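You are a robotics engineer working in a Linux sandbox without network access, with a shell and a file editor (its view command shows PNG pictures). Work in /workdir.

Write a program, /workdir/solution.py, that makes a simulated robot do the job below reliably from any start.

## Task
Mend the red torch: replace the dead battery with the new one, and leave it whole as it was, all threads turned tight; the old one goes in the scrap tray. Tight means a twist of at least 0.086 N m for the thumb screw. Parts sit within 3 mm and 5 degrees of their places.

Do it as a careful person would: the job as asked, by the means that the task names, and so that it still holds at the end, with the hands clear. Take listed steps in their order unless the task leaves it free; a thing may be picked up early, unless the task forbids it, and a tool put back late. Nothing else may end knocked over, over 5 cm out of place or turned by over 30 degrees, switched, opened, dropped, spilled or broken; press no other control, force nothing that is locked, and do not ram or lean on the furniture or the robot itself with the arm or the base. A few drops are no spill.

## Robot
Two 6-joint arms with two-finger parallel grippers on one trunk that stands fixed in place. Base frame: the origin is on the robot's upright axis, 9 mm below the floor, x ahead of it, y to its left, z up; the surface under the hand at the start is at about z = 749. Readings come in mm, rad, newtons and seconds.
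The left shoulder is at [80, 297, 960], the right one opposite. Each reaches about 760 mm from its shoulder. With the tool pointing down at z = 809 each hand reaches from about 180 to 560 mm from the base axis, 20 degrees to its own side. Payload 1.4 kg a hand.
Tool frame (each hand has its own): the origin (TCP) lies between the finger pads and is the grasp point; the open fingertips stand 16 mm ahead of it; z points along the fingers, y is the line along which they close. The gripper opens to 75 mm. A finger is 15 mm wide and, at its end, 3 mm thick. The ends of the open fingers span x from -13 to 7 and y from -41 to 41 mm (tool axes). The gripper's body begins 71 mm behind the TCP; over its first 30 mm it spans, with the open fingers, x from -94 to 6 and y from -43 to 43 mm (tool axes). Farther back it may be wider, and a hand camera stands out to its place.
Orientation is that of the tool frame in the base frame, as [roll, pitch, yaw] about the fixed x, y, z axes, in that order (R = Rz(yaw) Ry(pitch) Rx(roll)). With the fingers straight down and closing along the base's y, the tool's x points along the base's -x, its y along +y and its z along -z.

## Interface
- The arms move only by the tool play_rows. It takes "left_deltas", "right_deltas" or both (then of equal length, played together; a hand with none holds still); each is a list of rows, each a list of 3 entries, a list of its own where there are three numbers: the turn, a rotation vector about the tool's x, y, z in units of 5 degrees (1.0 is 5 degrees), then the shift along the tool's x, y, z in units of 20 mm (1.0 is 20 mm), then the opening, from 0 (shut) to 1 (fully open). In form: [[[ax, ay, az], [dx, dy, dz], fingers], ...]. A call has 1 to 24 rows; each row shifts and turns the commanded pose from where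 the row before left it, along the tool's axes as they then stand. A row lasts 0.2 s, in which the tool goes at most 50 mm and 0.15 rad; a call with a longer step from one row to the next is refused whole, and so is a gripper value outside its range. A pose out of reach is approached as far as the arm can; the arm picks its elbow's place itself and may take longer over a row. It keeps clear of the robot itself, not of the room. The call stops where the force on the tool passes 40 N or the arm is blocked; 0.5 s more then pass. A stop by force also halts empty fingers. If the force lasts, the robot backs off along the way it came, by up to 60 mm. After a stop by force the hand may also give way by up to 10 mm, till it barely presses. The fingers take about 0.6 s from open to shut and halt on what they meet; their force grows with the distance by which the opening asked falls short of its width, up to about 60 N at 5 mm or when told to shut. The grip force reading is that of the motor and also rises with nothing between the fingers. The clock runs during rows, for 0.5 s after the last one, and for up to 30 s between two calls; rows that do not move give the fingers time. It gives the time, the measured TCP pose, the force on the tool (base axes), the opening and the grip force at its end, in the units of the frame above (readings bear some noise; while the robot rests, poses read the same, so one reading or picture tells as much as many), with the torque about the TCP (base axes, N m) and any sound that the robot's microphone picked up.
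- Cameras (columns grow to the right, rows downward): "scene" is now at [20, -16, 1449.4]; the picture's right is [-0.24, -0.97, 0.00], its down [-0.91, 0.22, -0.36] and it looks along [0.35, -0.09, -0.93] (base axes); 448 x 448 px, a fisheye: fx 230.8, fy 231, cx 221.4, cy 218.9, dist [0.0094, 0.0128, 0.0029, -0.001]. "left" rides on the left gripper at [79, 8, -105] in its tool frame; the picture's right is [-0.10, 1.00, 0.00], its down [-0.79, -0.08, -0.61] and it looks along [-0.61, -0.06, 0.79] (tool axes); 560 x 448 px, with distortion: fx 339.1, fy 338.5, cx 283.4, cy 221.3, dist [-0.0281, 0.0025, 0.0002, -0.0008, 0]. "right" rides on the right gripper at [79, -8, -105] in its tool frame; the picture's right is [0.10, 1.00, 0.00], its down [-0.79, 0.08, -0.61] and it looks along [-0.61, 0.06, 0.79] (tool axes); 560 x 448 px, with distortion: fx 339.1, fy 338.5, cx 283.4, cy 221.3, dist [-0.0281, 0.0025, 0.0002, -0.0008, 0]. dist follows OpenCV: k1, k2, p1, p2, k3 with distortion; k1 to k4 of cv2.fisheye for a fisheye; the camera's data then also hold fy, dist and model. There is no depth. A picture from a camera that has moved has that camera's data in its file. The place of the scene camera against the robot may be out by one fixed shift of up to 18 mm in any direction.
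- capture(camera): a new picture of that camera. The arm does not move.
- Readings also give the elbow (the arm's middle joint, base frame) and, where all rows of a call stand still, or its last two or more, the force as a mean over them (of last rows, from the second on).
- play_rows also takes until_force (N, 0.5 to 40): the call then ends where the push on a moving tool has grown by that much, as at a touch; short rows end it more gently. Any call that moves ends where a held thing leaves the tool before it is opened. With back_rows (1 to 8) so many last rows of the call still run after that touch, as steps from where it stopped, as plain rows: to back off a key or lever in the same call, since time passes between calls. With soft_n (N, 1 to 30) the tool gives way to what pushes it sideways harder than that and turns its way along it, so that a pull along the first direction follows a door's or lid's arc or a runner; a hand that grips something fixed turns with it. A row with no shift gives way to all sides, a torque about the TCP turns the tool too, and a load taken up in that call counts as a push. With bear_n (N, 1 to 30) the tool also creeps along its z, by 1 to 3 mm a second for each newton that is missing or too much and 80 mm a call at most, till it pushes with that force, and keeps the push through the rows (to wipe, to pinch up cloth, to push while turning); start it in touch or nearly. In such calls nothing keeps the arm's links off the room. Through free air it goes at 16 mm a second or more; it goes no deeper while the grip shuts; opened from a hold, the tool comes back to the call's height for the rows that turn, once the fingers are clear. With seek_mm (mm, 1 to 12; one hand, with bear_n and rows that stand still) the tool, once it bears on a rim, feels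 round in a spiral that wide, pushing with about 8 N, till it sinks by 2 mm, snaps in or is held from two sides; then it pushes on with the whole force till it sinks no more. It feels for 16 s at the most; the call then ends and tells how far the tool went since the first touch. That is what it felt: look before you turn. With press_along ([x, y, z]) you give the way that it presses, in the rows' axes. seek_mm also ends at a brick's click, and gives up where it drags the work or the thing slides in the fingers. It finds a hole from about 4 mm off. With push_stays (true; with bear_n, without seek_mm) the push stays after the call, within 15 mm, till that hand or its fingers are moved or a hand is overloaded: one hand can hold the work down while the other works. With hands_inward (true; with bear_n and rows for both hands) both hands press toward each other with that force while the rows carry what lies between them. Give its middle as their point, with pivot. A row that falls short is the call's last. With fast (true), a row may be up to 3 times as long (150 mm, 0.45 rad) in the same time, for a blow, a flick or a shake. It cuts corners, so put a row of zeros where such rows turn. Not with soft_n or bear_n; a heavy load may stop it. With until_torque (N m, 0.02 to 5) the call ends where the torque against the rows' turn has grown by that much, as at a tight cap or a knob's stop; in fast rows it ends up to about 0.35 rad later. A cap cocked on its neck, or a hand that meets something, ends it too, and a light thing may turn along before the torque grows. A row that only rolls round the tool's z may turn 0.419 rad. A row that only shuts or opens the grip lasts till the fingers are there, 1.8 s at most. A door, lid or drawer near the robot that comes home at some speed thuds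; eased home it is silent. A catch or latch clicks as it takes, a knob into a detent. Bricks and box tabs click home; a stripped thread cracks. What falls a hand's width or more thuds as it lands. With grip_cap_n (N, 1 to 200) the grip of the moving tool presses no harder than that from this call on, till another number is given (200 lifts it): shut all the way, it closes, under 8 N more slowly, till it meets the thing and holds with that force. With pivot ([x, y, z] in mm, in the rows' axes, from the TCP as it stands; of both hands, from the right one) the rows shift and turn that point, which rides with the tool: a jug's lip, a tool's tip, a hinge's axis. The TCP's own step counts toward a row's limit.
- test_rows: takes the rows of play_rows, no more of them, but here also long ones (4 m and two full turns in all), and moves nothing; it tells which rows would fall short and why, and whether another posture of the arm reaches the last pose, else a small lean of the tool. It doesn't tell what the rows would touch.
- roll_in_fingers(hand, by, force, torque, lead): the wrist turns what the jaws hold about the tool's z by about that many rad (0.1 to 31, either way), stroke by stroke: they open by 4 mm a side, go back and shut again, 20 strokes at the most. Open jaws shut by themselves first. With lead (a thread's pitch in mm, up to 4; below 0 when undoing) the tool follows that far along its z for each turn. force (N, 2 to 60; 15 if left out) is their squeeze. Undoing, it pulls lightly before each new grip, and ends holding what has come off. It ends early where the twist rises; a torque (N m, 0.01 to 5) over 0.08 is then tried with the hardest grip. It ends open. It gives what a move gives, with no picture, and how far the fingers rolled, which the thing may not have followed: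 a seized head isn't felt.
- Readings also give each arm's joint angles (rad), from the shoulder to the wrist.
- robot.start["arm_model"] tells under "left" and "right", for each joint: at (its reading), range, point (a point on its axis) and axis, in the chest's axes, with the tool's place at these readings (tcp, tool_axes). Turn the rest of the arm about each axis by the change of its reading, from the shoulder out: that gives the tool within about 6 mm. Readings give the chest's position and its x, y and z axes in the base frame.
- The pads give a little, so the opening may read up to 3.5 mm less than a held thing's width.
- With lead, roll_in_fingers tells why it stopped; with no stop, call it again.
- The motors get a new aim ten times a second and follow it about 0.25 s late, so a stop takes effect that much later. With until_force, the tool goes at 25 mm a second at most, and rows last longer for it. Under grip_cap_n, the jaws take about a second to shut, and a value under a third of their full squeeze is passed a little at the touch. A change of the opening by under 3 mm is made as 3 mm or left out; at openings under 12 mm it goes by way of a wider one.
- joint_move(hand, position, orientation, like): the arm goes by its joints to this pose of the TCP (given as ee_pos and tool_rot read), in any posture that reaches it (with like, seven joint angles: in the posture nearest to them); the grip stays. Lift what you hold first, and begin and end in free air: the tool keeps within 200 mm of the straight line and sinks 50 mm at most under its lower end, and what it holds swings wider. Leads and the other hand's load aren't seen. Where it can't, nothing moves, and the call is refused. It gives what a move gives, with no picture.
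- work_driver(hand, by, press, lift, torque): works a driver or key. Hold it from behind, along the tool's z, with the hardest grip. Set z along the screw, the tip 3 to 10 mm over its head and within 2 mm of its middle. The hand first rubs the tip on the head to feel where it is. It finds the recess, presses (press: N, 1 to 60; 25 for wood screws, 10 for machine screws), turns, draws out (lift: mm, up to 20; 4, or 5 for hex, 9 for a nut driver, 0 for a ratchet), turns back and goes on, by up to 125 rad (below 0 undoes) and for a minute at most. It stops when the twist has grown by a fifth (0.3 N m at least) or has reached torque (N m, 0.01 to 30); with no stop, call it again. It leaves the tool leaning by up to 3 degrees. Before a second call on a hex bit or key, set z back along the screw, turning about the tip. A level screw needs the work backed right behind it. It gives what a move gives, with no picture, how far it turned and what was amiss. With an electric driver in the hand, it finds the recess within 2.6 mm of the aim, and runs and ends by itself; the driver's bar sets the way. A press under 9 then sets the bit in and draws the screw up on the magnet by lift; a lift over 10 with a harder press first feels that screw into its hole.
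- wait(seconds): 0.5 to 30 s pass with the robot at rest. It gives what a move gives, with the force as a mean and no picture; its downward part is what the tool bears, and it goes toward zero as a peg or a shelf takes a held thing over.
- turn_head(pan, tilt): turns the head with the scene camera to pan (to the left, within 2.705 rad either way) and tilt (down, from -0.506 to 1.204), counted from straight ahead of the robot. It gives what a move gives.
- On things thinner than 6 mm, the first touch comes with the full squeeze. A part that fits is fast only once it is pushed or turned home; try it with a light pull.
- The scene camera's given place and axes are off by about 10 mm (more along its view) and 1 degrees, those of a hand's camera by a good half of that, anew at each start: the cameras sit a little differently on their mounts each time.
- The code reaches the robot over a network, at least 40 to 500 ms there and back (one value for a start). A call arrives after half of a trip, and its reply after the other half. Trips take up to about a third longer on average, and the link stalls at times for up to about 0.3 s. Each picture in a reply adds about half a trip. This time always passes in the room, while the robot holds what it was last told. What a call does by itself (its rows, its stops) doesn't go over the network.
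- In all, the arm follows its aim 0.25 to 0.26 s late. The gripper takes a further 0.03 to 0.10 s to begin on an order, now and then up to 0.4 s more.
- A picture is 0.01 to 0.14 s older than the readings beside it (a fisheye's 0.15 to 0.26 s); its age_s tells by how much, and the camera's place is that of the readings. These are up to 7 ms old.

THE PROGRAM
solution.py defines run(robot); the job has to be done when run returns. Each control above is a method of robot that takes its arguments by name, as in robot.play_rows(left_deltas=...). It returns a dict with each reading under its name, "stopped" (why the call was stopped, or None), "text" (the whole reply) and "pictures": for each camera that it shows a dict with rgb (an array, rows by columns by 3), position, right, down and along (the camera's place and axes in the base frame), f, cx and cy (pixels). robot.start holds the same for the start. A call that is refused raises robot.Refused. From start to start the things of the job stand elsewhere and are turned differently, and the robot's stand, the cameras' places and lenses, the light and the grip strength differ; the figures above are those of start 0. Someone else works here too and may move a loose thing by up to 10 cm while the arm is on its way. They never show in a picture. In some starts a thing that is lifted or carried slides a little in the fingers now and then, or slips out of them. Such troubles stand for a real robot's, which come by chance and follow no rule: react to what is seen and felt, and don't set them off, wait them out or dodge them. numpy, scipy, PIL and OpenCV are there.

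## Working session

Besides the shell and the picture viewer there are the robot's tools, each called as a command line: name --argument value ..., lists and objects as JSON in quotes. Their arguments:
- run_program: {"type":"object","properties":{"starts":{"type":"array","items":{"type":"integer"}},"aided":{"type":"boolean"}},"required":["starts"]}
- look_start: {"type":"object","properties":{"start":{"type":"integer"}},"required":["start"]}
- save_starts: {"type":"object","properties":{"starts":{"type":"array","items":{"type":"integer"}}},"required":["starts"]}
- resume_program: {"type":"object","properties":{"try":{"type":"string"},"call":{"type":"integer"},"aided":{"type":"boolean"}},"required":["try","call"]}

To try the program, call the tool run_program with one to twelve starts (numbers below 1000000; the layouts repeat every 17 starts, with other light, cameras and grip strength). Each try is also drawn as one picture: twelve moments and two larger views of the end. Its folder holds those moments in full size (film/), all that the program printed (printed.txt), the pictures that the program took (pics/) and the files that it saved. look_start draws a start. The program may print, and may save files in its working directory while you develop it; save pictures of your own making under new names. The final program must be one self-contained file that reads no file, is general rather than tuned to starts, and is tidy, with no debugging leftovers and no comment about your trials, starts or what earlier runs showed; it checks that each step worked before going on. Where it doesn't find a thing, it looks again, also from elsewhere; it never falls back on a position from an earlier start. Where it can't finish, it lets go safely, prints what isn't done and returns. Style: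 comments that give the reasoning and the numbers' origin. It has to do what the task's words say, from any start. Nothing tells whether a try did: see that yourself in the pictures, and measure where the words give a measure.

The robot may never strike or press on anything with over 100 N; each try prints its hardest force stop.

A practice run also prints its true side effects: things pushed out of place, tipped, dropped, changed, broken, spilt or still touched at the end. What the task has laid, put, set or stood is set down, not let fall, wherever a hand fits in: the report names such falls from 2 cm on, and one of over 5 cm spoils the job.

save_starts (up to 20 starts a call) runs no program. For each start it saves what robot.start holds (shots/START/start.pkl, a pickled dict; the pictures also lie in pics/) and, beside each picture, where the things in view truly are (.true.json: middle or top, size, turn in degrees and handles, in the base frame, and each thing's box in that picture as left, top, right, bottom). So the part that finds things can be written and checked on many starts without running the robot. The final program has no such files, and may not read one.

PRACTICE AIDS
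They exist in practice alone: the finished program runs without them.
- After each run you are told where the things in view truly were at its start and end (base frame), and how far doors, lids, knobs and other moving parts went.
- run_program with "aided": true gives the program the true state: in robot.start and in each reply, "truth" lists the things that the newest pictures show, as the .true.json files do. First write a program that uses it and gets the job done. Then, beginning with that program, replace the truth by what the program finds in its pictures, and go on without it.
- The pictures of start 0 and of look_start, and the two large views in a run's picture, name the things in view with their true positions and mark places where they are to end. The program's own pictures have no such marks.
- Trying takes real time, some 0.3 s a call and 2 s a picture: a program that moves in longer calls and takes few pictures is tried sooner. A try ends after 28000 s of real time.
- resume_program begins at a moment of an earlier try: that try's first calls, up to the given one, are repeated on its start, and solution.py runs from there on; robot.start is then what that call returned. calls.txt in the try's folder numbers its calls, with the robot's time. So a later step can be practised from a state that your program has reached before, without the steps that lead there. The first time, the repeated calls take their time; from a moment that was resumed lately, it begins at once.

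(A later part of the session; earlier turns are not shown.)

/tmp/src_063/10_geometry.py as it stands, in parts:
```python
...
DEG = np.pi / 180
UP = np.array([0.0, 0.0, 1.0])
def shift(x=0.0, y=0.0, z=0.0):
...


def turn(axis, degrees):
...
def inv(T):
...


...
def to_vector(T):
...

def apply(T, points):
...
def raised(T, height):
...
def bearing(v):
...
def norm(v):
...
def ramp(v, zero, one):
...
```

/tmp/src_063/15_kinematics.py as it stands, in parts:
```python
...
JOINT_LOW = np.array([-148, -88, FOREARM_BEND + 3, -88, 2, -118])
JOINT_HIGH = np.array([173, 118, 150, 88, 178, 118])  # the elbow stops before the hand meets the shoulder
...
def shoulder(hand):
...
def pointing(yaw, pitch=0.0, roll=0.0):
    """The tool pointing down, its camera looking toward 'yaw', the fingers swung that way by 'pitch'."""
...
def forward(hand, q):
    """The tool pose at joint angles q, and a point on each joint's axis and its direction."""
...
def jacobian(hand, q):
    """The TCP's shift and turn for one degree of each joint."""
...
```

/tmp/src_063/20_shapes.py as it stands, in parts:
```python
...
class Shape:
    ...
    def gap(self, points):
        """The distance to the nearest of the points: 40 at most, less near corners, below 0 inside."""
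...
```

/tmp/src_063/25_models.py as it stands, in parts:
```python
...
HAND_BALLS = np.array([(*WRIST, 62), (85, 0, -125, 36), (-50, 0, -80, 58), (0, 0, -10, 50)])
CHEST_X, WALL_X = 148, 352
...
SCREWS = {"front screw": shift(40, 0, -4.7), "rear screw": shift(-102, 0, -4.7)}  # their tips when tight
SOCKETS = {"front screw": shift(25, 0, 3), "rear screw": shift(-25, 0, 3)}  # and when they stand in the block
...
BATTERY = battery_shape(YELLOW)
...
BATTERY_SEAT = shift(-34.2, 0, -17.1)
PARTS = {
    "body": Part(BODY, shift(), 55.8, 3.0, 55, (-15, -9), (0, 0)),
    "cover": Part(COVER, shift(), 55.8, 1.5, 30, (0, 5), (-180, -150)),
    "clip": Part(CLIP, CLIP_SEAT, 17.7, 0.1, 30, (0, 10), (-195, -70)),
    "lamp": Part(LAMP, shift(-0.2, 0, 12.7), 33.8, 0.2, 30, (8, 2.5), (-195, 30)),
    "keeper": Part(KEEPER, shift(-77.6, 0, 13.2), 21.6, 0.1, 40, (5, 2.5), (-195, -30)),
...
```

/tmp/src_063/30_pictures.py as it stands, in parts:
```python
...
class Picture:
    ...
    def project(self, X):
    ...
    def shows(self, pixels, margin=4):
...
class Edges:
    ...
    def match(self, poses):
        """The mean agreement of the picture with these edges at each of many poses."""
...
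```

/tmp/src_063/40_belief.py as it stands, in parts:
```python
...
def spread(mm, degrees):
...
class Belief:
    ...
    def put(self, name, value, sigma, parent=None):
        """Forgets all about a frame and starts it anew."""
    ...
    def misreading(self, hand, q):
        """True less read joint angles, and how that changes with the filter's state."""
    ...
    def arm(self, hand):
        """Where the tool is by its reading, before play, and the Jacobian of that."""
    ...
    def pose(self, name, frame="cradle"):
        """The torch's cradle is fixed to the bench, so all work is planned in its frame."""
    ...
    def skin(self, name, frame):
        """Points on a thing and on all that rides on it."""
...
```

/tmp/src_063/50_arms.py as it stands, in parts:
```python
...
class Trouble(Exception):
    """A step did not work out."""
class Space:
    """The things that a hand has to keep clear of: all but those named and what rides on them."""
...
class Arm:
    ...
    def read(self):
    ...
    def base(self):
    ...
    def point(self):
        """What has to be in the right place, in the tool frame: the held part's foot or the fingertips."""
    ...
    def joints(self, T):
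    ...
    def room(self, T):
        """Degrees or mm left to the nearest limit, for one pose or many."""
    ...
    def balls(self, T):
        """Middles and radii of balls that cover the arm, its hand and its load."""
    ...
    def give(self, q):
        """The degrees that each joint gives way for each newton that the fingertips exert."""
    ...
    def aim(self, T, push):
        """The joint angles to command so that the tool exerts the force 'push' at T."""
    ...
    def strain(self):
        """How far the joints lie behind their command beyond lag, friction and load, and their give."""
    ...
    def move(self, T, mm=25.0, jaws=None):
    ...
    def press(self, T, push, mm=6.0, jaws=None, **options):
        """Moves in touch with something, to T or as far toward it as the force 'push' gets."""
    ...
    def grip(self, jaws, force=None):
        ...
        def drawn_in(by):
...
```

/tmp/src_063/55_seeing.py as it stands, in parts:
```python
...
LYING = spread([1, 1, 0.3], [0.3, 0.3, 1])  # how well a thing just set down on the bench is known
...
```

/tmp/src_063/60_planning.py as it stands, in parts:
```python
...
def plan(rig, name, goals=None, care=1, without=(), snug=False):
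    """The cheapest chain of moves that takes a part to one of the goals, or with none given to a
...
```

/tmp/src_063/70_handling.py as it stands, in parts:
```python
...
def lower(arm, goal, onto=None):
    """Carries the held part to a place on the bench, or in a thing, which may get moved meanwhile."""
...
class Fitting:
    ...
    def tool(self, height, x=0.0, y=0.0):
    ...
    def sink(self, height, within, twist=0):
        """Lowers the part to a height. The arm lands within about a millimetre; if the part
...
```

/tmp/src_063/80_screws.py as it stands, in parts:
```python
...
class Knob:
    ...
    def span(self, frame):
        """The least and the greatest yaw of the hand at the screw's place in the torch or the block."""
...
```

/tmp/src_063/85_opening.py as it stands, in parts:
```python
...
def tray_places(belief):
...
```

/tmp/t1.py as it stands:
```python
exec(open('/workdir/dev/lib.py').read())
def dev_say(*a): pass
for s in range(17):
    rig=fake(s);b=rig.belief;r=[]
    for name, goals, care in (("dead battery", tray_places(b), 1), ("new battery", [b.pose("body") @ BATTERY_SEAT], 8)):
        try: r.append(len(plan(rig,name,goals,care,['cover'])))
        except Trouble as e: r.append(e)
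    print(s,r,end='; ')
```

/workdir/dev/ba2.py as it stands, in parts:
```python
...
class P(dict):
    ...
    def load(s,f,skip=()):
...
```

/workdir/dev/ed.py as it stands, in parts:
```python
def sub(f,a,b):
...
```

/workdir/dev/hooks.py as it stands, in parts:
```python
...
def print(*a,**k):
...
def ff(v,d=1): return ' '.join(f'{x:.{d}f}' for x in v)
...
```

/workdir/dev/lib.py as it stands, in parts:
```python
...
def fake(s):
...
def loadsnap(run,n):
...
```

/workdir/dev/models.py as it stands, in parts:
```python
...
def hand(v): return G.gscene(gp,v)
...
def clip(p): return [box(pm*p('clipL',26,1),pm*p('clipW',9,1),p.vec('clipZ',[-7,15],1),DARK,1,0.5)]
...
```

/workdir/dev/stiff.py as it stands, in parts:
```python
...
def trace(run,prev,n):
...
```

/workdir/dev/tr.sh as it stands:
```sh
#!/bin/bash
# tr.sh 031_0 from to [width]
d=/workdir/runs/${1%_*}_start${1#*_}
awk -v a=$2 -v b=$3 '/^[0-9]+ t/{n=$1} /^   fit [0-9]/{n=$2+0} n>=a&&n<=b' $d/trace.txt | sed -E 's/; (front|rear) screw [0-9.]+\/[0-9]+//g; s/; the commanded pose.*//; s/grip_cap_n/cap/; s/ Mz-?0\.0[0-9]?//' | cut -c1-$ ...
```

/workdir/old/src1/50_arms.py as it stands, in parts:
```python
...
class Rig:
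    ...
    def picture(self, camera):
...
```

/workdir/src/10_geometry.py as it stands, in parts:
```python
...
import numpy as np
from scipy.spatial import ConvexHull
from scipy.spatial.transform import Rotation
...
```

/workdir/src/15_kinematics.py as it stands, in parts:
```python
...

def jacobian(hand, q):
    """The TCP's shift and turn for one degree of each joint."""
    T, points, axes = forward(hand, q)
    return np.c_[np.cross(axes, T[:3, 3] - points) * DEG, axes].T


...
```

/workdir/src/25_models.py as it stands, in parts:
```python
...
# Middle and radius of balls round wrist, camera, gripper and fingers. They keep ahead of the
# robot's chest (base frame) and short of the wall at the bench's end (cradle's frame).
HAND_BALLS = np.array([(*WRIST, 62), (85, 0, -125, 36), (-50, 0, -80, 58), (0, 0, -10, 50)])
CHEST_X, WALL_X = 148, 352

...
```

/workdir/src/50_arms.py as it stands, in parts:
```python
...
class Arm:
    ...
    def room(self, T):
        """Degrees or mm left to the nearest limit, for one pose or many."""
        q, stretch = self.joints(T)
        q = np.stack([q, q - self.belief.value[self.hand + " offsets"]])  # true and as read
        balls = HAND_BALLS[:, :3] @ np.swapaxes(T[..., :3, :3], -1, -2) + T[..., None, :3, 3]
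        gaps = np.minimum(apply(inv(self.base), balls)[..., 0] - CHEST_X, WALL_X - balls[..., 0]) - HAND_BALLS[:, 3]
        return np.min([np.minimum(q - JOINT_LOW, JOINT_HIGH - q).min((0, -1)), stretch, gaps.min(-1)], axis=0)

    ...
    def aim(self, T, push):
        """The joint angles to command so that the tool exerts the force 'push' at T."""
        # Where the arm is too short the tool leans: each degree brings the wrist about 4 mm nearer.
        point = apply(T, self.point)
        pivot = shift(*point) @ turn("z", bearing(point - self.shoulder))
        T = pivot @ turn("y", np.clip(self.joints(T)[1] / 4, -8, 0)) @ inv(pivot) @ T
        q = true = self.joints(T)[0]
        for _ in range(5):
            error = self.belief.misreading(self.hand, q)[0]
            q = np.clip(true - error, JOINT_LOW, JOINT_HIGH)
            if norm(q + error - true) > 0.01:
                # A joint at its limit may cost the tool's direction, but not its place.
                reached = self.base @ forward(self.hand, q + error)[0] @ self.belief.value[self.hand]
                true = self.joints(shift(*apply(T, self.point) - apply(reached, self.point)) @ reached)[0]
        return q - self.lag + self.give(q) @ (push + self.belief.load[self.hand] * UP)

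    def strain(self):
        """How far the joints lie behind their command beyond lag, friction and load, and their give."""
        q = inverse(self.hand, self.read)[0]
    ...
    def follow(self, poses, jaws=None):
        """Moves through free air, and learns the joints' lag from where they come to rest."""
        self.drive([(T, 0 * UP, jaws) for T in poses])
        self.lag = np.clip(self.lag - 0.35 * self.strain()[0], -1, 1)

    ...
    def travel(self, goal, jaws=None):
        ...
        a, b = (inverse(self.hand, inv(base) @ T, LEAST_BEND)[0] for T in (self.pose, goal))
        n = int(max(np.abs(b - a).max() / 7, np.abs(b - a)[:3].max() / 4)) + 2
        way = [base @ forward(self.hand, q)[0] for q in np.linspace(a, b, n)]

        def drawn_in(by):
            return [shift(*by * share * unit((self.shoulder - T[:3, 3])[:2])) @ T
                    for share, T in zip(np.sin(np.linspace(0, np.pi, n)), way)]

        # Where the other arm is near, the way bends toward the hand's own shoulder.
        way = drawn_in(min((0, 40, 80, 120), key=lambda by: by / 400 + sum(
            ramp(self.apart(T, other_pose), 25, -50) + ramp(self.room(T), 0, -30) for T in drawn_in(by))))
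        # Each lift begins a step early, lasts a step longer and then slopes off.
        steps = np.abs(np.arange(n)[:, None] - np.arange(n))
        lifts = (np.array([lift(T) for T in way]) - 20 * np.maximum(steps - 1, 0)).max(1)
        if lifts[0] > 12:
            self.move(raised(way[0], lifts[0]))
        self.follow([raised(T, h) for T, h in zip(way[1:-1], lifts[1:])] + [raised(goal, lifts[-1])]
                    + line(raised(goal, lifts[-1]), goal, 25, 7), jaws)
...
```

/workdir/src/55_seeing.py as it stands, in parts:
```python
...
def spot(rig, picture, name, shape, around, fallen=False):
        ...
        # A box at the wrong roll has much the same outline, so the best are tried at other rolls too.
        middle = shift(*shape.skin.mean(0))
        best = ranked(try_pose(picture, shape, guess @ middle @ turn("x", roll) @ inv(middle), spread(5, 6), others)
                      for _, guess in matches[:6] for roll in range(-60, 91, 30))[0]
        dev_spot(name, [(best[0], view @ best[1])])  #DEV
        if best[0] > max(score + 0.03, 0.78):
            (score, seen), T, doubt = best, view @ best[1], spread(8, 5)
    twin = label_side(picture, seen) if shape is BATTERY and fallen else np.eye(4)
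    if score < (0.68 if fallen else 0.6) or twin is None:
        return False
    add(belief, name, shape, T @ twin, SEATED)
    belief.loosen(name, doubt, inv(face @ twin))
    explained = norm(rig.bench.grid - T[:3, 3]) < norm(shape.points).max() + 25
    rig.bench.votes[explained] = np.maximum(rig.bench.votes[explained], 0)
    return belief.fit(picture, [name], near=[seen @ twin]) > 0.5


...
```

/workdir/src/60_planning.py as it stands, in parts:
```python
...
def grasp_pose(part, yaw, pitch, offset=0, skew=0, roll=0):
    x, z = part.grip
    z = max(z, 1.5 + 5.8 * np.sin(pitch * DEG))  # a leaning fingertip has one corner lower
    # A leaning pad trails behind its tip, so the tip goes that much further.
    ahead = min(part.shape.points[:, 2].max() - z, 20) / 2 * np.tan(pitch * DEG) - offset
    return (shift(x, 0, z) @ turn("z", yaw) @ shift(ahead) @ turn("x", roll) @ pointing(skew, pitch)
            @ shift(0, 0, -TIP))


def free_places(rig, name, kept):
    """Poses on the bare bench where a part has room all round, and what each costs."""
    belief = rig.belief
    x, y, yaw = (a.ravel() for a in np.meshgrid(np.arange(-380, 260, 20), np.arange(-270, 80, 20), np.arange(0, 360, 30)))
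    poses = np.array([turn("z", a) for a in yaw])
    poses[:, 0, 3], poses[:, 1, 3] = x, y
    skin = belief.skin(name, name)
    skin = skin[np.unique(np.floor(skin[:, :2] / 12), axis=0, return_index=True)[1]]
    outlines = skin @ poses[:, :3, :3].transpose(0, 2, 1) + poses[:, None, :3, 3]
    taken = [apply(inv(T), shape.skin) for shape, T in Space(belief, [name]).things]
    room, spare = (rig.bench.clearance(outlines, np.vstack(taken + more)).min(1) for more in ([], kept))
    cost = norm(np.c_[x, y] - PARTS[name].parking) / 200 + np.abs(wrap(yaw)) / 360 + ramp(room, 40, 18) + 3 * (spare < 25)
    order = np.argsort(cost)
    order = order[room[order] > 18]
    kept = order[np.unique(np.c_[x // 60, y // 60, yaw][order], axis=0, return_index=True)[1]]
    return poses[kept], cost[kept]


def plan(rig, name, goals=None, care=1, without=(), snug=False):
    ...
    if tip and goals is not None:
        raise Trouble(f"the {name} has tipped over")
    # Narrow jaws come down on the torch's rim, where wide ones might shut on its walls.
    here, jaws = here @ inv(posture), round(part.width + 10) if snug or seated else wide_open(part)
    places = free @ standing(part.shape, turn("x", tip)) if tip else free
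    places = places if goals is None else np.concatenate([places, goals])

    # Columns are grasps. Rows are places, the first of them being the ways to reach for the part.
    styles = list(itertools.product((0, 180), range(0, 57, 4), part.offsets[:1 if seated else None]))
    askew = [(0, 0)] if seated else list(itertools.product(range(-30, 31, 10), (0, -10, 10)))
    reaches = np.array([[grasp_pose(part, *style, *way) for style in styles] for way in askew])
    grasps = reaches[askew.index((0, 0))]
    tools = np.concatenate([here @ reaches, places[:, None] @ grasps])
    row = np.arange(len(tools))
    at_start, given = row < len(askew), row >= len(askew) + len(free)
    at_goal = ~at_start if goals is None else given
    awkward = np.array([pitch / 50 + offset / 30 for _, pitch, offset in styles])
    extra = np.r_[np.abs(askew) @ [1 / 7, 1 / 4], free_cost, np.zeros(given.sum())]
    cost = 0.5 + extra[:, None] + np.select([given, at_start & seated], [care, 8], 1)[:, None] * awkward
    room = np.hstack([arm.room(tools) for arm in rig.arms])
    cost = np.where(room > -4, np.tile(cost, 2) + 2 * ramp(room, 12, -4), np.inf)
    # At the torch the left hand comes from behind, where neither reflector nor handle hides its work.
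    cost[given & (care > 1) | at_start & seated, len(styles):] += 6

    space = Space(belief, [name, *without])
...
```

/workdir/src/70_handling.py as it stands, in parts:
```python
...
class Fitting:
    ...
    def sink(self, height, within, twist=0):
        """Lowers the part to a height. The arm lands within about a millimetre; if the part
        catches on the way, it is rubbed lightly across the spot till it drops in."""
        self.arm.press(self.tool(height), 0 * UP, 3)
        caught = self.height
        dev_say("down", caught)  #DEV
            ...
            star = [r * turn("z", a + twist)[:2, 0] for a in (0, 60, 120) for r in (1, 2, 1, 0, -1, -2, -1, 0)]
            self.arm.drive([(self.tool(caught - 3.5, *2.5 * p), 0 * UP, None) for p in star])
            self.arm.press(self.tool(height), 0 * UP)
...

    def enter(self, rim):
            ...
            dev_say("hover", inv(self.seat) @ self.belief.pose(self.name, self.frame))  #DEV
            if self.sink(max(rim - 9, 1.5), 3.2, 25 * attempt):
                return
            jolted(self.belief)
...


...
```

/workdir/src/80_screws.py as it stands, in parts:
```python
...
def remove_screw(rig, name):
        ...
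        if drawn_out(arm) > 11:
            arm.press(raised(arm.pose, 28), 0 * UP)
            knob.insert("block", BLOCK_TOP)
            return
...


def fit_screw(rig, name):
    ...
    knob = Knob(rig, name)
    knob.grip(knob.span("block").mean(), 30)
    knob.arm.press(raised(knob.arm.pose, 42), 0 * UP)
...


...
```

```bash
cd /workdir && cat dev/ed.py && cat > /tmp/e1.py <<'E'
from dev.ed import *
sub('10','from scipy.spatial import ConvexHull','from scipy.optimize import lsq_linear\nfrom scipy.spatial import ConvexHull')
sub('50','''        q = true = self.joints(T)[0]
        for _ in range(5):
            error = self.belief.misreading(self.hand, q)[0]
            q = np.clip(true - error, JOINT_LOW, JOINT_HIGH)
            if norm(q + error - true) > 0.01:
                # A joint at its limit may cost the tool's direction, but not its place.
                reached = self.base @ forward(self.hand, q + error)[0] @ self.belief.value[self.hand]
                true = self.joints(shift(*apply(T, self.point) - apply(reached, self.point)) @ reached)[0]
        return q - self.lag + self.give(q) @ (push + self.belief.load[self.hand] * UP)
''','''        q = true = self.joints(T)[0]
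        for _ in range(5):
            error = self.belief.misreading(self.hand, q)[0]
            q = np.clip(true - error, JOINT_LOW, JOINT_HIGH)
        if norm(q + error - true) > 0.01:
            # The other joints make up for one at its limit, at the cost of the tool's direction.
            J = jacobian(self.hand, true, self.point) * spread(1, 0.5)[:, None]
            q = lsq_linear(J, J @ (true - error), (JOINT_LOW, JOINT_HIGH), "bvls").x
            if apply(self.base @ forward(self.hand, q + error)[0], self.point)[2] < min(point[2], 150) - 12:
                raise Trouble(f"the {self.hand} arm can't get there")
        return q - self.lag + self.give(q) @ (push + self.belief.load[self.hand] * UP)
''')
sub('15','''def jacobian(hand, q):
    """The TCP's shift and turn for one degree of each joint."""
    T, points, axes = forward(hand, q)
    return np.c_[np.cross(axes, T[:3, 3] - points) * DEG, axes].T''','''def jacobian(hand, q, point=0 * UP):
    """The shift and turn of a point of the tool for one degree of each joint."""
    T, points, axes = forward(hand, q)
    return np.c_[np.cross(axes, apply(T, point) - points) * DEG, axes].T''')
sub('50','self.strain()[0], -1, 1)','self.strain()[0], -2.5, 2.5)')
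sub('50','''        gaps = np.minimum(apply(inv(self.base), balls)[..., 0] - CHEST_X, WALL_X - balls[..., 0]) - HAND_BALLS[:, 3]
''','''        x, _, z = np.moveaxis(apply(inv(self.base), balls), -1, 0)
        gaps = np.minimum(x - np.interp(z, CHEST_Z, CHEST_X), WALL_X - balls[..., 0]) - HAND_BALLS[:, 3]
''')
sub('25','''robot's chest (base frame) and short of the wall at the bench's end (cradle's frame).''','''robot's chest (base frame), which juts out under the shoulders, and short of the wall at the
# bench's end (cradle's frame).''')
sub('25','CHEST_X, WALL_X = 148, 352','CHEST_Z, CHEST_X, WALL_X = (920, 970), (175, 148), 352')
sub('50','''        # Where the other arm is near, the way bends toward the hand's own shoulder.
        way = drawn_in(min((0, 40, 80, 120), key=lambda by: by / 400 + sum(''','''        # The way bends in where the other arm is near, and out where the chest is.
        way = drawn_in(min(range(-120, 121, 40), key=lambda by: abs(by) / 400 + sum(''')
sub('60','z = max(z, 1.5 + 5.8 * np.sin(pitch * DEG))','z = max(z, 1.5 + 5.8 * np.sin(abs(pitch) * DEG))')
sub('60','itertools.product((0, 180), range(0, 57, 4), part','itertools.product((0, 180), (*range(0, 57, 4), -10, -20), part')
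sub('60','[pitch / 50 + offset / 30 for','[max(pitch / 50, -pitch / 20) + offset / 30 for')
sub('60','''    order = np.argsort(cost)
''','''    # Someone may shift a part by 10 cm, and no hand gets nearer than about 20 cm to its shoulder.
    cost += sum(2 * ramp(norm(np.c_[x, y] - arm.shoulder[:2]), 320, 220) for arm in rig.arms)
    order = np.argsort(cost)
''')
sub('70','''(self.tool(caught - 3.5, *2.5 * p), 0 * UP, None)''','''(self.tool(caught, *2.5 * p), -1.1 * UP, None)''')
sub('70','''            if self.sink(max(rim - 9, 1.5), 3.2, 25 * attempt):
''','''            # The first step is short, so that a part that catches isn't turned in the fingers.
            if all(self.sink(max(rim - depth, 1.5), 3.2, 25 * attempt) for depth in (5, 9)):
''')
sub('80','''            arm.press(raised(arm.pose, 28), 0 * UP)
''','''            arm.press(raised(arm.pose, 28), 0 * UP, grip_cap_n=50)
''')
sub('80','knob.grip(knob.span("block").mean(), 30)','knob.grip(knob.span("block").mean(), 50)')
E
PYTHONPATH=. python3 /tmp/e1.py && python3 /tmp/t1.py; cat > /tmp/t3.py <<'E'
exec(open('/workdir/dev/lib.py').read())
rng=np.random.default_rng(0)
rig=loadsnap('063_15',147);a=rig.left
out=[]
for i in range(1500):
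    p=np.r_[rng.uniform(-330,250),rng.uniform(-200,150),rng.uniform(5,150)]
    T=shift(*p)@pointing(bearing(p-a.shoulder)+rng.uniform(-125,125),rng.uniform(-20,60))
    r=a.room(T)
    if r<-40 or r>5: continue
    try: q=a.aim(T,0*UP)+a.lag
    except Trouble: out.append((r,np.nan,np.nan,np.nan));continue
    R=a.base@forward('left',q+a.belief.misreading('left',q)[0])[0]@a.belief.value['left']
    d=apply(R-T,a.point);out.append((r,norm(d),d[2],norm(to_vector(inv(T)@R)[3:])))
out=np.array(out)
for lo,hi in((0,5),(-4,0),(-10,-4),(-25,-10),(-40,-25)):
    m=(out[:,0]>lo)&(out[:,0]<=hi);o=out[m]
    print(lo,hi,m.sum(),'refused',np.isnan(o[:,1]).sum(),'miss',ff(np.nanpercentile(o[:,1],[50,90,100])),'dz',ff(np.nanpercentile(o[:,2],[0,50,100])),'turn',ff(np.nanpercentile(o[:,3],[50,90,100])))
E
echo; python3 /tmp/t3.py
```

```text
def sub(f,a,b):
    import glob
    f=glob.glob(f'/workdir/src/{f}*')[0] if f[0].isdigit() else f
    s=open(f).read();assert s.count(a)==1,(f,a,s.count(a));open(f,'w').write(s.replace(a,b))
def func(f,name,new):
    """replace a def (top level or method) by new text"""
    import glob,ast
    f=glob.glob(f'/workdir/src/{f}*')[0];s=open(f).read();L=s.split('\n')
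    n=[n for n in ast.walk(ast.parse(s)) if isinstance(n,(ast.FunctionDef,ast.ClassDef)) and n.name==name];assert len(n)==1,(name,len(n));n=n[0]
    a=min([n.lineno]+[d.lineno for d in n.decorator_list])
    L[a-1:n.end_lineno]=new.strip('\n').split('\n') if new else []
    import re
    open(f,'w').write(re.sub(r'\n{4,}','\n\n\n','\n'.join(L)))
0 [2, 2]; 1 [2, 2]; 2 [2, 2]; 3 [2, 2]; 4 [2, 2]; 5 [1, 2]; 6 [2, 2]; 7 [2, 2]; 8 [2, 1]; 9 [2, 2]; 10 [2, 2]; 11 [2, 2]; 12 [2, 3]; 13 [2, 2]; 14 [2, 2]; 15 [2, 2]; 16 [2, 2]; 
0 5 41 refused 0 miss 0.4 1.0 1.5 dz 0.0 0.3 1.2 turn 0.1 0.8 2.4
-4 0 40 refused 0 miss 0.4 1.8 3.5 dz -0.0 0.3 3.4 turn 1.0 2.9 5.6
-10 -4 45 refused 0 miss 0.6 5.8 18.4 dz -0.1 0.5 16.0 turn 3.0 6.8 12.1
-25 -10 92 refused 0 miss 1.1 12.3 78.8 dz -2.2 0.6 64.1 turn 6.3 14.6 22.2
-40 -25 98 refused 0 miss 0.8 9.9 65.0 dz -5.8 0.5 61.9 turn 8.0 17.6 22.3
```

```bash
cd /workdir && sed -i 's/^out=np.array(out)/out=np.array(out)/; s/    d=apply(R-T,a.point);/    d=apply(R-T,a.point)\n    if norm(d)>10: print(round(r),ff(a.joints(T)[0],0),round(a.joints(T)[1]),"->",ff(q,0),ff(a.belief.misreading("left",q)[0],0),ff(d,0))\n    /' /tmp/t3.py && python3 /tmp/t3.py | head -14
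```

```text
-24 59 69 31 112 140 128 -2 -> 59 51 61 88 139 118 -2 1 -2 1 1 -2 -13 9 -1
-21 7 8 171 -43 127 32 407 -> 12 -8 150 17 137 44 -2 3 -3 1 -1 -1 -25 -6 64
-32 30 76 52 99 49 -149 23 -> 36 54 86 64 49 -118 -1 2 -5 6 1 -1 -16 -7 9
-29 26 77 31 115 50 -145 -22 -> 30 40 92 64 51 -118 -1 2 -5 6 1 -1 -60 -10 -3
-36 41 24 167 -57 130 31 389 -> 48 4 150 1 143 44 -3 0 -0 -2 -2 -4 -16 12 62
-36 20 71 31 124 51 -149 -19 -> 25 37 85 77 52 -118 -1 3 -5 6 1 -1 -43 -12 -6
-23 28 8 170 -53 88 -1 404 -> 30 -17 150 12 90 -3 -3 3 -2 2 -2 -1 -49 -2 61
-36 25 30 119 79 54 -153 199 -> 38 16 129 61 52 -118 -3 2 -3 6 1 -2 -2 -9 7
-13 -1 18 162 -37 39 -46 371 -> -3 13 150 -2 33 -61 -0 2 -4 6 -0 0 -2 -3 26
-16 6 -4 166 -29 76 -12 385 -> 6 -7 150 3 75 -16 -1 3 -3 3 -1 0 -10 -4 22
-35 -1 1 163 -21 93 4 373 -> -1 3 150 2 93 3 -0 2 -4 4 -0 0 -3 -1 15
-29 18 67 59 96 53 -146 34 -> 23 50 85 68 55 -118 -1 3 -6 6 1 -0 -7 -7 6
-9 -10 7 159 -24 73 -20 355 -> -10 6 150 -7 72 -23 0 2 -4 4 0 1 -1 -1 10
-24 61 73 31 112 141 133 -22 -> 61 48 74 75 140 118 -2 0 -1 1 1 -2 -30 16 -2
```

```bash
cd /workdir && dev/tr.sh 063_3 288 290 150; grep -h -A1 '^   spot' runs/05[4-9]*/trace.txt runs/06*/trace.txt | grep spot | sed -E 's/^ +spot //; s/ \[.*//' | awk '{n=$0; sub(/ [0-9.]+$/,"",n); a[n]=a[n]" "int($NF*100)} END{for(k in a) print k":"a[k]}'; python3 -c "
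import cv2,numpy as np
a=[cv2.imread(f'runs/063_start3/fit_{n:04d}.jpg') for n in (289,)]
cv2.imwrite('dev/m.png',cv2.resize(np.hstack(a),None,fx=.6,fy=.6,interpolation=cv2.INTER_AREA))"
```

```text
288 t411 L7  tip[-198.6 -72.2 44.4] r[-0.7 -2.4 -0.3] push[0.3 -0.2 1.6] o45.6 g0 
   fit 289l 0.78 z1.7 cradle 0.69/148 [0.4 -0.4 -0.7 -0.1 0.0 0.1]; block 0.00/0; body 0.93/72
   fit 289l 0.02 NO z3.2 keeper 0.02/111 [-0.2 -3.7 0.5 0.0 0.0 0.3]
   spot keeper 0.60 [-260 -37 -1 -85 l0]
   fit 289l 0.62 z0.0 keeper 0.62/76 [0.2 -0.2 0.0 0.0 0.0 0.1]
   > plan keeper ('left', (0, 0, 0), (0, -10), -3, '-76 -0 -0')
290 t417 L14  tip[-259.0 -42.3 42.4] r[-82.1 -0.5 -9.9] push[0.2 -0.2 0.7] o45.6 g0 
Trying to snap the keeper on: the left arm is out of reach.
   > at play < drive < follow < travel < go < reach_for < fetch < bring_in < lay_in < fit_keeper
== SNAP 290 trouble (438 s)
dead battery: 96 66
lamp: 103
cover: 32 90
new battery: 92 100 100 99 99 98 100 92 52 93 46 96 101 97 102 97 101 99 97 94 100 102 96 101 100 97 100 100 102 97 100 99 97 99 101 99 97 94 54 102 37 103 52 102 51 103 54 103 102 101
keeper: 60
tray: 88 96 98 95 82 80 89 100 101 95 87 91 87 95 83 81 101 85 86 99 81 84 93 99 100 93 88 96 74 95
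```

View /workdir/dev/m.png

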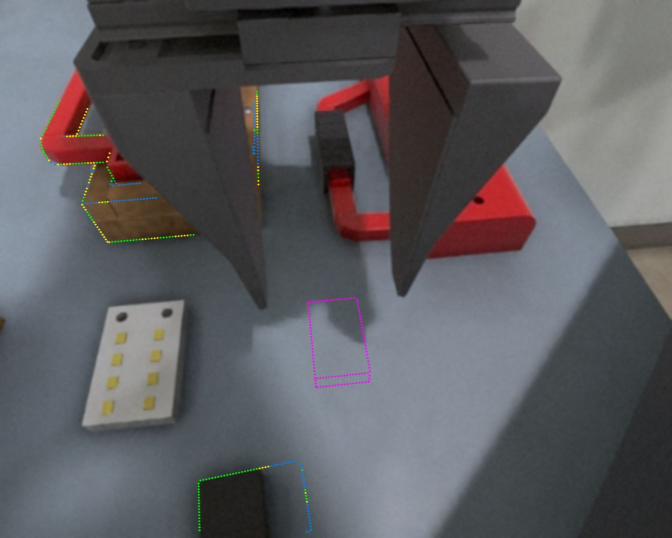

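```bash
cd /workdir && cat > /tmp/sh.py <<'E'
import glob,re,collections,numpy as np
out=collections.defaultdict(list)
for d in sorted(glob.glob('/workdir/runs/05[4-9]*')+glob.glob('/workdir/runs/06*')):
    g={'l':0,'r':0}
    for l in open(d+'/trace.txt'):
        m=re.match(r'\d+ t\d+ ([LR]).* g(\d+)',l)
        if m: g[m[1].lower()]=int(m[2])
        m=re.match(r'   fit (\d+)([lr]) ([\d.]+)( NO)? z[\d.]+ ([a-z ]+) [\d.]+/(\d+) \[[^;]*$',l)
        if m and m[5] not in('left','right','cradle'): out[m[5].replace('front ','').replace('rear ',''),g[m[2]]>5 and m[5]!='tray'].append(float(m[3]))
for k in sorted(out):
    v=np.sort(out[k]);print(k,len(v),'med',np.median(v),' '.join(f'{x*100:.0f}' for x in v[(v<.75)&(v>.2)][:40]))
E
python3 /tmp/sh.py
```

```text
('body', False) 11 med 0.86 
('clip', False) 8 med 0.95 61
('cover', False) 50 med 0.95 
('cover', True) 87 med 0.78 22 22 35 44 44 46 51 60 69 69 69 69 69 70 70 70 70 70 70 71 71 71 72 72 73 73 73 73 73 74
('dead battery', False) 31 med 0.93 51 52 55 55
('dead battery', True) 44 med 0.8049999999999999 43 54 54 60 60 60 61 65 65 65 65 66 66 69 70 70 71 71 74
('keeper', False) 58 med 0.9 62 73
('keeper', True) 57 med 0.93 36 55 60 70 70 73 73 74
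('lamp', False) 56 med 0.98 
('lamp', True) 67 med 0.95 67 67 74 74
('new battery', False) 136 med 0.94 35 35 37 38 38 40 44 45 51 55 64 68 69 69 71 71 71 73 73 73 74
('new battery', True) 44 med 0.88 29 29 32 32 34 44 45 49 49 58 58 65 73
('screw', False) 727 med 0.94 54 55 56 57 57 58 58 58 58 58 58 59 59 59 59 60 60 60 60 60 61 61 61 61 61 61 61 62 62 62 62 63 63 63 63 64 64 64 64 64
('screw', True) 129 med 0.85 40 54 68 68 68 68 70 71 74 74
('tray', False) 40 med 0.875 66 69 70
```

```bash
cd /workdir && grep -E '^   fit [0-9]+[lr] 0\.5[1-5].* z[0-9.]+ dead' runs/05[4-9]*/trace.txt runs/06*/trace.txt | cut -c1-130
```

```text
runs/054_start6/trace.txt:   fit 295r 0.55 z2.3 dead battery 0.55/127 [3.7 -0.1 1.4 -0.1 0.2 -2.3]
runs/059_start6/trace.txt:   fit 280r 0.54 NO z1.2 dead battery 0.54/142 [0.6 0.0 0.1 -0.0 0.7 0.2]
runs/059_start6/trace.txt:   fit 280r 0.54 z1.2 dead battery 0.54/142 [0.6 0.0 0.1 -0.0 0.7 0.2]
runs/063_start10/trace.txt:   fit 308r 0.52 NO z3.7 dead battery 0.52/207 [2.3 0.2 2.1 -0.1 0.1 0.1]
runs/063_start10/trace.txt:   fit 308r 0.51 z1.1 dead battery 0.51/207 [-0.9 0.1 0.6 -0.1 0.0 -0.0]
runs/063_start10/trace.txt:   fit 310r 0.55 z3.4 dead battery 0.55/225 [0.2 -0.1 1.8 -0.1 0.4 0.4]
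```

```bash
cd /workdir && python3 -c "
import cv2,numpy as np
a=[cv2.imread(f) for f in ('runs/059_start6/fit_0280.jpg','runs/063_start10/fit_0308.jpg')]
cv2.imwrite('dev/m.png',cv2.resize(np.hstack(a),None,fx=.7,fy=.7,interpolation=cv2.INTER_AREA))"; sed -n 1,110p src/30_pictures.py
```

```text
# ---------------------------------------------------------------------------------------------
# Pictures and their edges
# ---------------------------------------------------------------------------------------------

class Picture:
    """A hand camera's picture with its lens, and for each pixel how well it fits each model colour."""

    def __init__(self, data, hand):
        self.camera = hand + " camera"
        self.focal = np.array([data["f"], data.get("fy", data["f"])])
        self.centre = np.array([data["cx"], data["cy"]])
        self.dist = np.asarray(data.get("dist", np.zeros(5)), float)
        rgb = np.asarray(data["rgb"], np.float32)
        self.size = np.array(rgb.shape[1::-1])
        # The neutral grey gripper always fills the middle of the bottom rows.
        grey = np.median(rgb[-10:, 200:360].reshape(-1, 3), axis=0) + 4
        self.rgb = cv2.GaussianBlur(np.float32(rgb * np.clip(grey.mean() / grey, 0.75, 1.35)), (0, 0), 0.6)
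        self.fits = self.colour_fits(self.rgb)

    @staticmethod
    def colour_fits(rgb):
        """Chroma is judged apart from brightness, since the arms shade the work. Typical
        (redness, yellowness): red case (0.55, 0), wood (0.14, 0.14), battery (0.07, 0.35)."""
        r, g, b = np.moveaxis(rgb, -1, 0)
        total = r + g + b + 30
        redness, yellowness = (r - g) / total, (g - b) / total
        neutral = ramp(redness, 0.3, 0.12) * ramp(yellowness, 0.15, 0.07)
        fits = np.ones((UNSURE + 1,) + r.shape, np.float32)
        fits[RED] = ramp(redness - np.maximum(yellowness, 0), 0.1, 0.28)
        fits[DARK] = neutral * ramp(total, 480, 300)
        fits[PALE] = ramp(redness, 0.25, 0.1) * ramp(yellowness, 0.25, 0.12) * ramp(total, 170, 320)
        fits[METAL] = ramp(redness, 0.4, 0.15) * ramp(yellowness, 0.14, 0.07)
        fits[YELLOW] = ramp(yellowness - 0.5 * np.abs(redness), 0.11, 0.19)
        fits[WOOD] = (ramp(yellowness, 0.04, 0.09) * ramp(redness, 0.03, 0.08)
                      * (1 - fits[RED]) * (1 - fits[YELLOW]))
        return fits

    def project(self, X):
        xy = X[..., :2] / np.maximum(X[..., 2:], 1e-3)
        r2 = np.minimum((xy ** 2).sum(-1, keepdims=True), 3)  # the polynomial only holds inside the picture
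        k, tangential = self.dist, self.dist[[3, 2]]
        radial = np.polyval([k[4], k[1], k[0], 1], r2) + 2 * (np.clip(xy, -2, 2) @ tangential)[..., None]
        return (xy * radial + r2 * tangential) * self.focal + self.centre

    def rays(self, pixels):
        xy = ((np.asarray(pixels, float) - self.centre) / self.focal).reshape(-1, 1, 2)
        xy = cv2.undistortPoints(xy, np.eye(3), self.dist)[:, 0] if len(xy) else np.zeros((0, 2))
        return unit(np.c_[xy, np.ones(len(xy))])

    def shows(self, pixels, margin=4):
        return ((pixels > margin) & (pixels < self.size - 1 - margin)).all(-1)

    def sample(self, pixels):
        return cv2.remap(self.rgb, pixels.astype(np.float32), None, cv2.INTER_LINEAR,
                         borderMode=cv2.BORDER_REPLICATE)


def edge_fit(inner, outer, rgb_in, rgb_out, fit_in, fit_out, inner_outside):
    """How well two colours on either side of an edge agree with the model's, from 0 to 1."""
    light_in, light_out = rgb_in.max(-1) + 8, rgb_out.max(-1) + 8
    contrast = ramp(norm(rgb_in - rgb_out) / (light_in + light_out), 0.02, 0.22)
    darker = np.isin(inner, (DARK, SHADE)).astype(int) - np.isin(outer, (DARK, SHADE))
    polarity = np.where(darker == 0, 1, ramp(darker * np.log(light_out / light_in), -0.1, 0.15))
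    # Against an unknown background a strong colour must at least end at the edge.
    ends = np.where((outer == ANY) & np.isin(inner, (RED, YELLOW, WOOD)), 1 - 0.9 * inner_outside, 1)
    return contrast * polarity * ends * (0.05 + 0.95 * fit_in) * (0.15 + 0.85 * fit_out)


class Edges:
    """Points along the edges of one shape that a picture should show, and the picture's edges
    near each of them. 'scene' holds all that may hide them, the shape itself included."""

    SIDE = 2.5  # px from an edge to where its blur has died out

    def __init__(self, picture, shape, T, scene, spacing=4.0):
        self.picture = picture
        i, j, face_a, face_b, solid = shape.edges.T
        facing = shape.planes[:, :3] @ inv(T)[:3, 3] + shape.planes[:, 3] > 0
        sharp = (shape.planes[face_a, :3] * shape.planes[face_b, :3]).sum(1) < 0.75
        weight = np.where(facing[face_a] != facing[face_b], shape.outline[solid],
                          shape.creases[solid] * (facing[face_a] & sharp))
        corners = apply(T, shape.points)
        weight = weight * (corners[i, 2] > 15) * (corners[j, 2] > 15)
        length = np.minimum(norm(picture.project(corners[i]) - picture.project(corners[j])), 900)
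        ends = np.cumsum(length * (weight > 0))
        along = np.arange(spacing / 2, ends[-1], spacing)
        e = np.searchsorted(ends, along)
        share = ((ends[e] - along) / length[e])[:, None]
        points = shape.points[i[e]] * share + shape.points[j[e]] * (1 - share)
        X = apply(T, points)
        pixels = picture.project(X)
        tangent = unit(picture.project(X + 0.1 * unit(corners[j[e]] - corners[i[e]])) - pixels)
        across = np.c_[-tangent[:, 1], tangent[:, 0]]
        outward = (shape.planes[face_a[e], :3] + shape.planes[face_b[e], :3]) @ T[:3, :3].T
        across *= np.where(((picture.project(X + 0.1 * outward) - pixels) * across).sum(1) < 0, -1, 1)[:, None]
        keep = np.flatnonzero(picture.shows(pixels))

        # Four rays across each edge tell whether it is hidden and what lies on its two sides.
        steps = np.array([-self.SIDE, -0.3, 0.3, self.SIDE])[:, None, None]
        rays = picture.rays((pixels[keep] + steps * across[keep]).reshape(-1, 2))
        distance, colour, normal = (a.reshape(4, len(keep), *a.shape[1:]) for a in cast(scene, rays))
        own = norm(X[keep])
        same_face = (normal[1] * normal[2]).sum(1) > 0.75
        slack = 1 + 0.004 * own / (np.abs((normal[1:3] * unit(X[keep])).sum(-1)) + 0.01)
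        good = ((distance[1:3] > own - slack).all(0) & (colour[1] == shape.colour[solid[e[keep]]])
                & (colour[0] == colour[1]) & (colour[2] == colour[3]) & (colour[2] != UNSURE)
                & ~((colour[1] == colour[2]) & same_face & (distance[2] < own + 6)))
        keep = keep[good]
        self.inner, self.outer = colour[1, good], colour[2, good]
        self.points, self.pixels, self.across = points[keep], pixels[keep], across[keep]
```

View /workdir/dev/m.png

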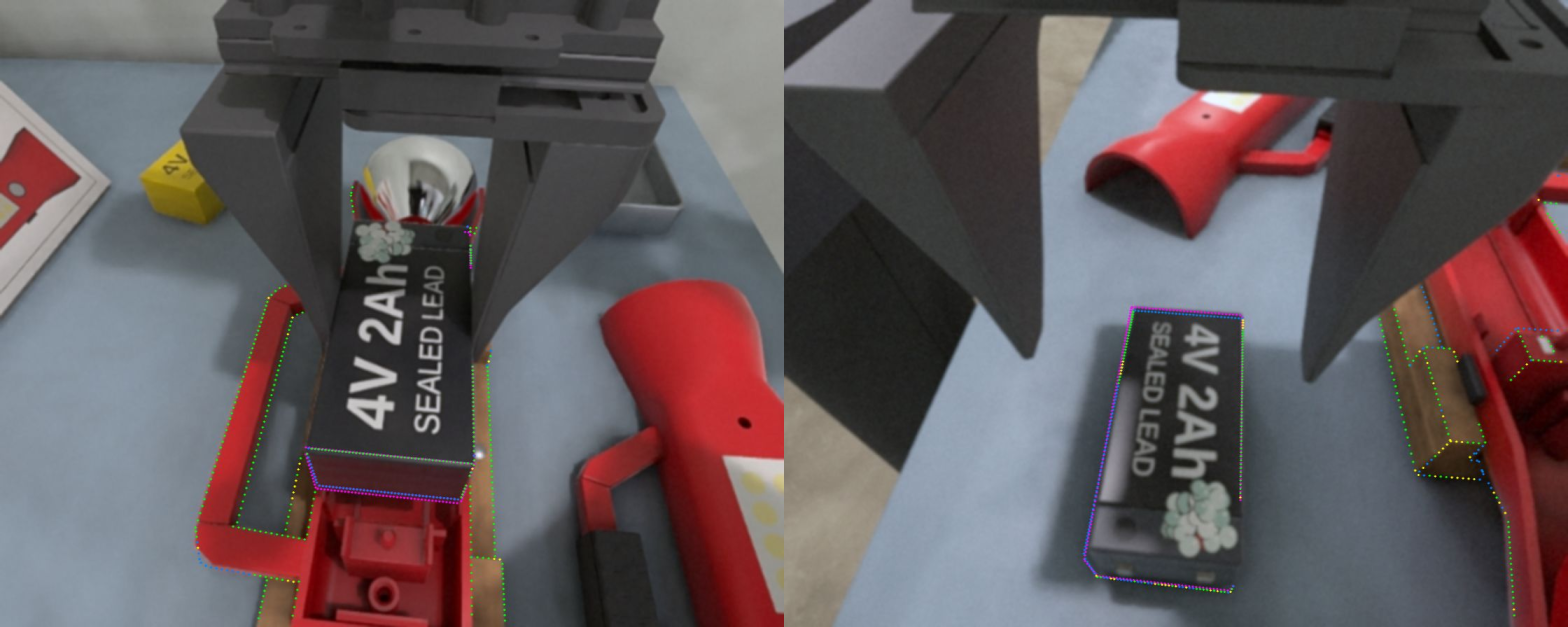

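```bash
cd /workdir && cat > /tmp/e2.py <<'E'
from dev.ed import *
sub('55','''    if score < (0.68 if fallen else 0.6) or twin is None:
''','''    cut_off = not picture.shows(picture.project(apply(seen, shape.points))).all()  # a corner alone fits either way round
    if score < (0.78 if cut_off else 0.68 if fallen else 0.6) or twin is None:
''')
E
PYTHONPATH=. python3 /tmp/e2.py; cat > /tmp/t4.py <<'E'
exec(open('/workdir/dev/lib.py').read())
def dev_say(*a): pass
import multiprocessing
def one(s):
    rig=fake(s);b=rig.belief;r=[]
    def show(name,ms): r.append(name[:4]+' '+','.join(m.arm.hand[0]+ff(to_vector(m.goal)[[0,1,5]],0) for m in ms))
    for name, goals, care in (("dead battery", tray_places(b), 1), ("new battery", [b.pose("body") @ BATTERY_SEAT], 8)):
        rig.bench.kept += [apply(move.goal, BATTERY.skin) for move in plan(rig, name, goals, care, ["cover"])]
    for n in SCREWS: b.put(n,SOCKETS[n],LYING,'block')
    for name in ('cover','lamp','keeper'):
        ms=plan(rig,name);show(name,ms);b.put(name,ms[-1].goal,LYING,'cradle');r[-1]+=f' d{norm((ms[-1].goal[:3,3]-rig.left.shoulder)[:2]):.0f}'
    ms=plan(rig,'dead battery',tray_places(b));show('dead',ms[:-1]);b.put('dead battery',ms[-1].goal,LYING,'cradle')
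    show('new',plan(rig,'new battery',[b.pose("body") @ BATTERY_SEAT],8)[:-1])
    return f'{s} '+'; '.join(r)
with multiprocessing.Pool(4) as p: print('\n'.join(p.map(one,range(17))))
E
OMP_NUM_THREADS=1 python3 /tmp/t4.py
```

```text
0 cove l-20 -150 0 d329; lamp l-200 10 0 d253; keep l-300 70 90 d271; dead ; new 
1 cove l-60 -150 0 d315; lamp l-200 10 0 d268; keep l-280 50 0 d262; dead ; new r-240 -70 -30
2 cove l-220 -90 -60 d261; lamp l-60 -110 0 d421; keep l-300 70 60 d250; dead l40 -150 -120; new r40 -130 90
3 cove l-60 -150 0 d332; lamp l-200 10 0 d252; keep l-200 -50 -30 d218; dead ; new 
4 cove l-180 -90 120 d291; lamp l-60 -110 -30 d409; keep l-60 -190 90 d413; dead l40 -130 90; new r40 -130 90
5 cove l0 -150 0 d332; lamp l180 -170 90 d513; keep l140 70 120 d504; dead ; new l-200 10 120
6 cove l-180 -90 120 d297; lamp l-40 -110 0 d436; keep l-280 50 0 d251; dead l-20 -190 0; new l40 -150 60
7 cove l0 -150 0 d426; lamp l-200 10 0 d240; keep l-180 -50 -30 d243; dead ; new 
8 cove l60 -150 0 d415; lamp l-200 10 -30 d182; keep l160 -50 -90 d513; dead ; new 
9 cove l0 -150 0 d368; lamp l-200 10 0 d214; keep l-180 -50 -30 d201; dead ; new r200 -10 0
10 cove l-180 -130 0 d319; lamp l-200 10 0 d411; keep l-280 10 90 d374; dead l20 -110 0; new r20 -110 0
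11 cove l-180 -70 120 d249; lamp l-20 -110 0 d381; keep l-60 -190 0 d328; dead l40 -190 0; new r60 -150 60
12 cove l-180 -90 120 d292; lamp l-40 -110 0 d429; keep l-60 -190 -90 d412; dead l40 -130 90; new l60 -130 -120
13 cove l-200 -110 -30 d266; lamp l-180 30 0 d311; keep l-40 -90 -30 d425; dead l20 -150 60; new l40 -130 60
14 cove l-180 -90 120 d247; lamp l-40 -110 0 d384; keep l-60 -190 90 d369; dead l60 -130 90; new l40 -170 -120
15 cove l-220 -90 -60 d274; lamp l-60 -110 0 d435; keep l-100 -190 90 d408; dead l40 -150 -120; new r40 -110 120
16 cove l-60 -150 0 d344; lamp l-200 10 0 d232; keep l100 -190 -90 d508; dead ; new 
```

```bash
cd /workdir && cat > /tmp/e3.py <<'E'
from dev.ed import *
sub('60','''    # Someone may shift a part by 10 cm, and no hand gets nearer than about 20 cm to its shoulder.
    cost += sum(2 * ramp(norm(np.c_[x, y] - arm.shoulder[:2]), 320, 220) for arm in rig.arms)
''','')
E
PYTHONPATH=. python3 /tmp/e3.py; python3 - <<'E'
s=open('/tmp/t4.py').read()
s=s.replace("    return f'{s} '","""    b.put('new battery',BATTERY_SEAT,LYING,'body');rng=np.random.default_rng(s);res=''
    for name in ('keeper','lamp','cover'):
        P=b.pose(name);res+=' '
        for a in range(0,360,45):
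            T=shift(*95*turn('z',a)[:2,0])@P@turn('z',rng.uniform(-20,20));b.put(name,T,LYING,'cradle');X=b.skin(name,'cradle')
            if Space(b,[name]).gap(X)<8 or X[:,1].min()<-235: continue
            try: ms=plan(rig,name,[b.pose('body')@PARTS[name].seat],8);res+=str(len(ms))
            except Trouble: res+='X'
        b.put(name,PARTS[name].seat,LYING,'body')
    r.append(res)
    return f'{s} '""")
open('/tmp/t4.py','w').write(s)
E
nproc; OMP_NUM_THREADS=1 python3 /tmp/t4.py
```

```text
2
0 cove l-180 -90 120 d197; lamp l-40 -110 0 d318; keep l-280 50 0 d255; dead l60 -150 90; new r60 -150 -90;  112X 121 X
1 cove l-200 -110 -30 d192; lamp l-280 30 30 d243; keep l-200 30 0 d283; dead l20 -150 0; new r40 -150 0;  1 1212X 1X
2 cove l-220 -90 -60 d261; lamp l-60 -110 0 d421; keep l-300 70 60 d250; dead l40 -150 -120; new r40 -150 90;  1122 111 X
3 cove l-180 -90 120 d221; lamp l-40 -110 0 d355; keep l-280 50 0 d233; dead l60 -150 90; new l60 -130 90;  1112X 111 X
4 cove l-200 -110 -30 d269; lamp l-280 30 30 d248; keep l-200 30 0 d313; dead l20 -130 90; new r40 -150 90;  1 1112X 1X
5 cove l0 -150 0 d332; lamp l-200 10 -30 d179; keep l160 -150 60 d491; dead ; new l220 -170 -120;  21 1XXX 12
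6 cove l-200 -90 120 d277; lamp l-60 -110 0 d416; keep l-180 30 90 d326; dead l40 -150 90; new l40 -150 60,r40 -150 90;  11 121 1X
7 cove l0 -150 0 d426; lamp l-200 10 0 d240; keep l-180 -50 -30 d243; dead ; new ;  XXX 22X2 1
8 cove l60 -150 0 d415; lamp l-200 10 -30 d182; keep l160 -50 -90 d513; dead ; new ;  22 XXX 12
9 cove l0 -150 0 d368; lamp l-200 10 0 d214; keep l-180 -50 -30 d201; dead ; new r200 -10 0;  XXX 2XXX X
10 cove l-180 -150 0 d307; lamp l-200 10 0 d411; keep l-280 -30 0 d337; dead l20 -150 0; new r40 -150 30;  1111 1 112
11 cove l-200 -110 -30 d212; lamp l-280 30 30 d260; keep l-200 30 0 d302; dead l20 -130 0; new r40 -150 30;  1 1122 1X
12 cove l-200 -110 -30 d269; lamp l-280 30 30 d249; keep l-200 30 0 d314; dead l20 -130 -60; new l20 -130 -120;  1 1122 1X
13 cove l-200 -110 -30 d266; lamp l-200 30 0 d293; keep l-280 30 0 d223; dead l20 -130 60; new l40 -150 60;  112X 1 1X
14 cove l-180 -90 120 d247; lamp l-60 -110 90 d365; keep l-280 50 0 d231; dead l40 -150 60; new l40 -150 -120;  112X 111 X
15 cove l-220 -90 -60 d274; lamp l40 -190 0 d544; keep l-120 -110 60 d375; dead l-40 -130 60; new r-40 -130 60;  111 111 1X
16 cove l-180 -90 120 d221; lamp l-40 -110 0 d361; keep l-40 -190 0 d371; dead l60 -130 90; new l60 -130 -90;  11 111 X
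```

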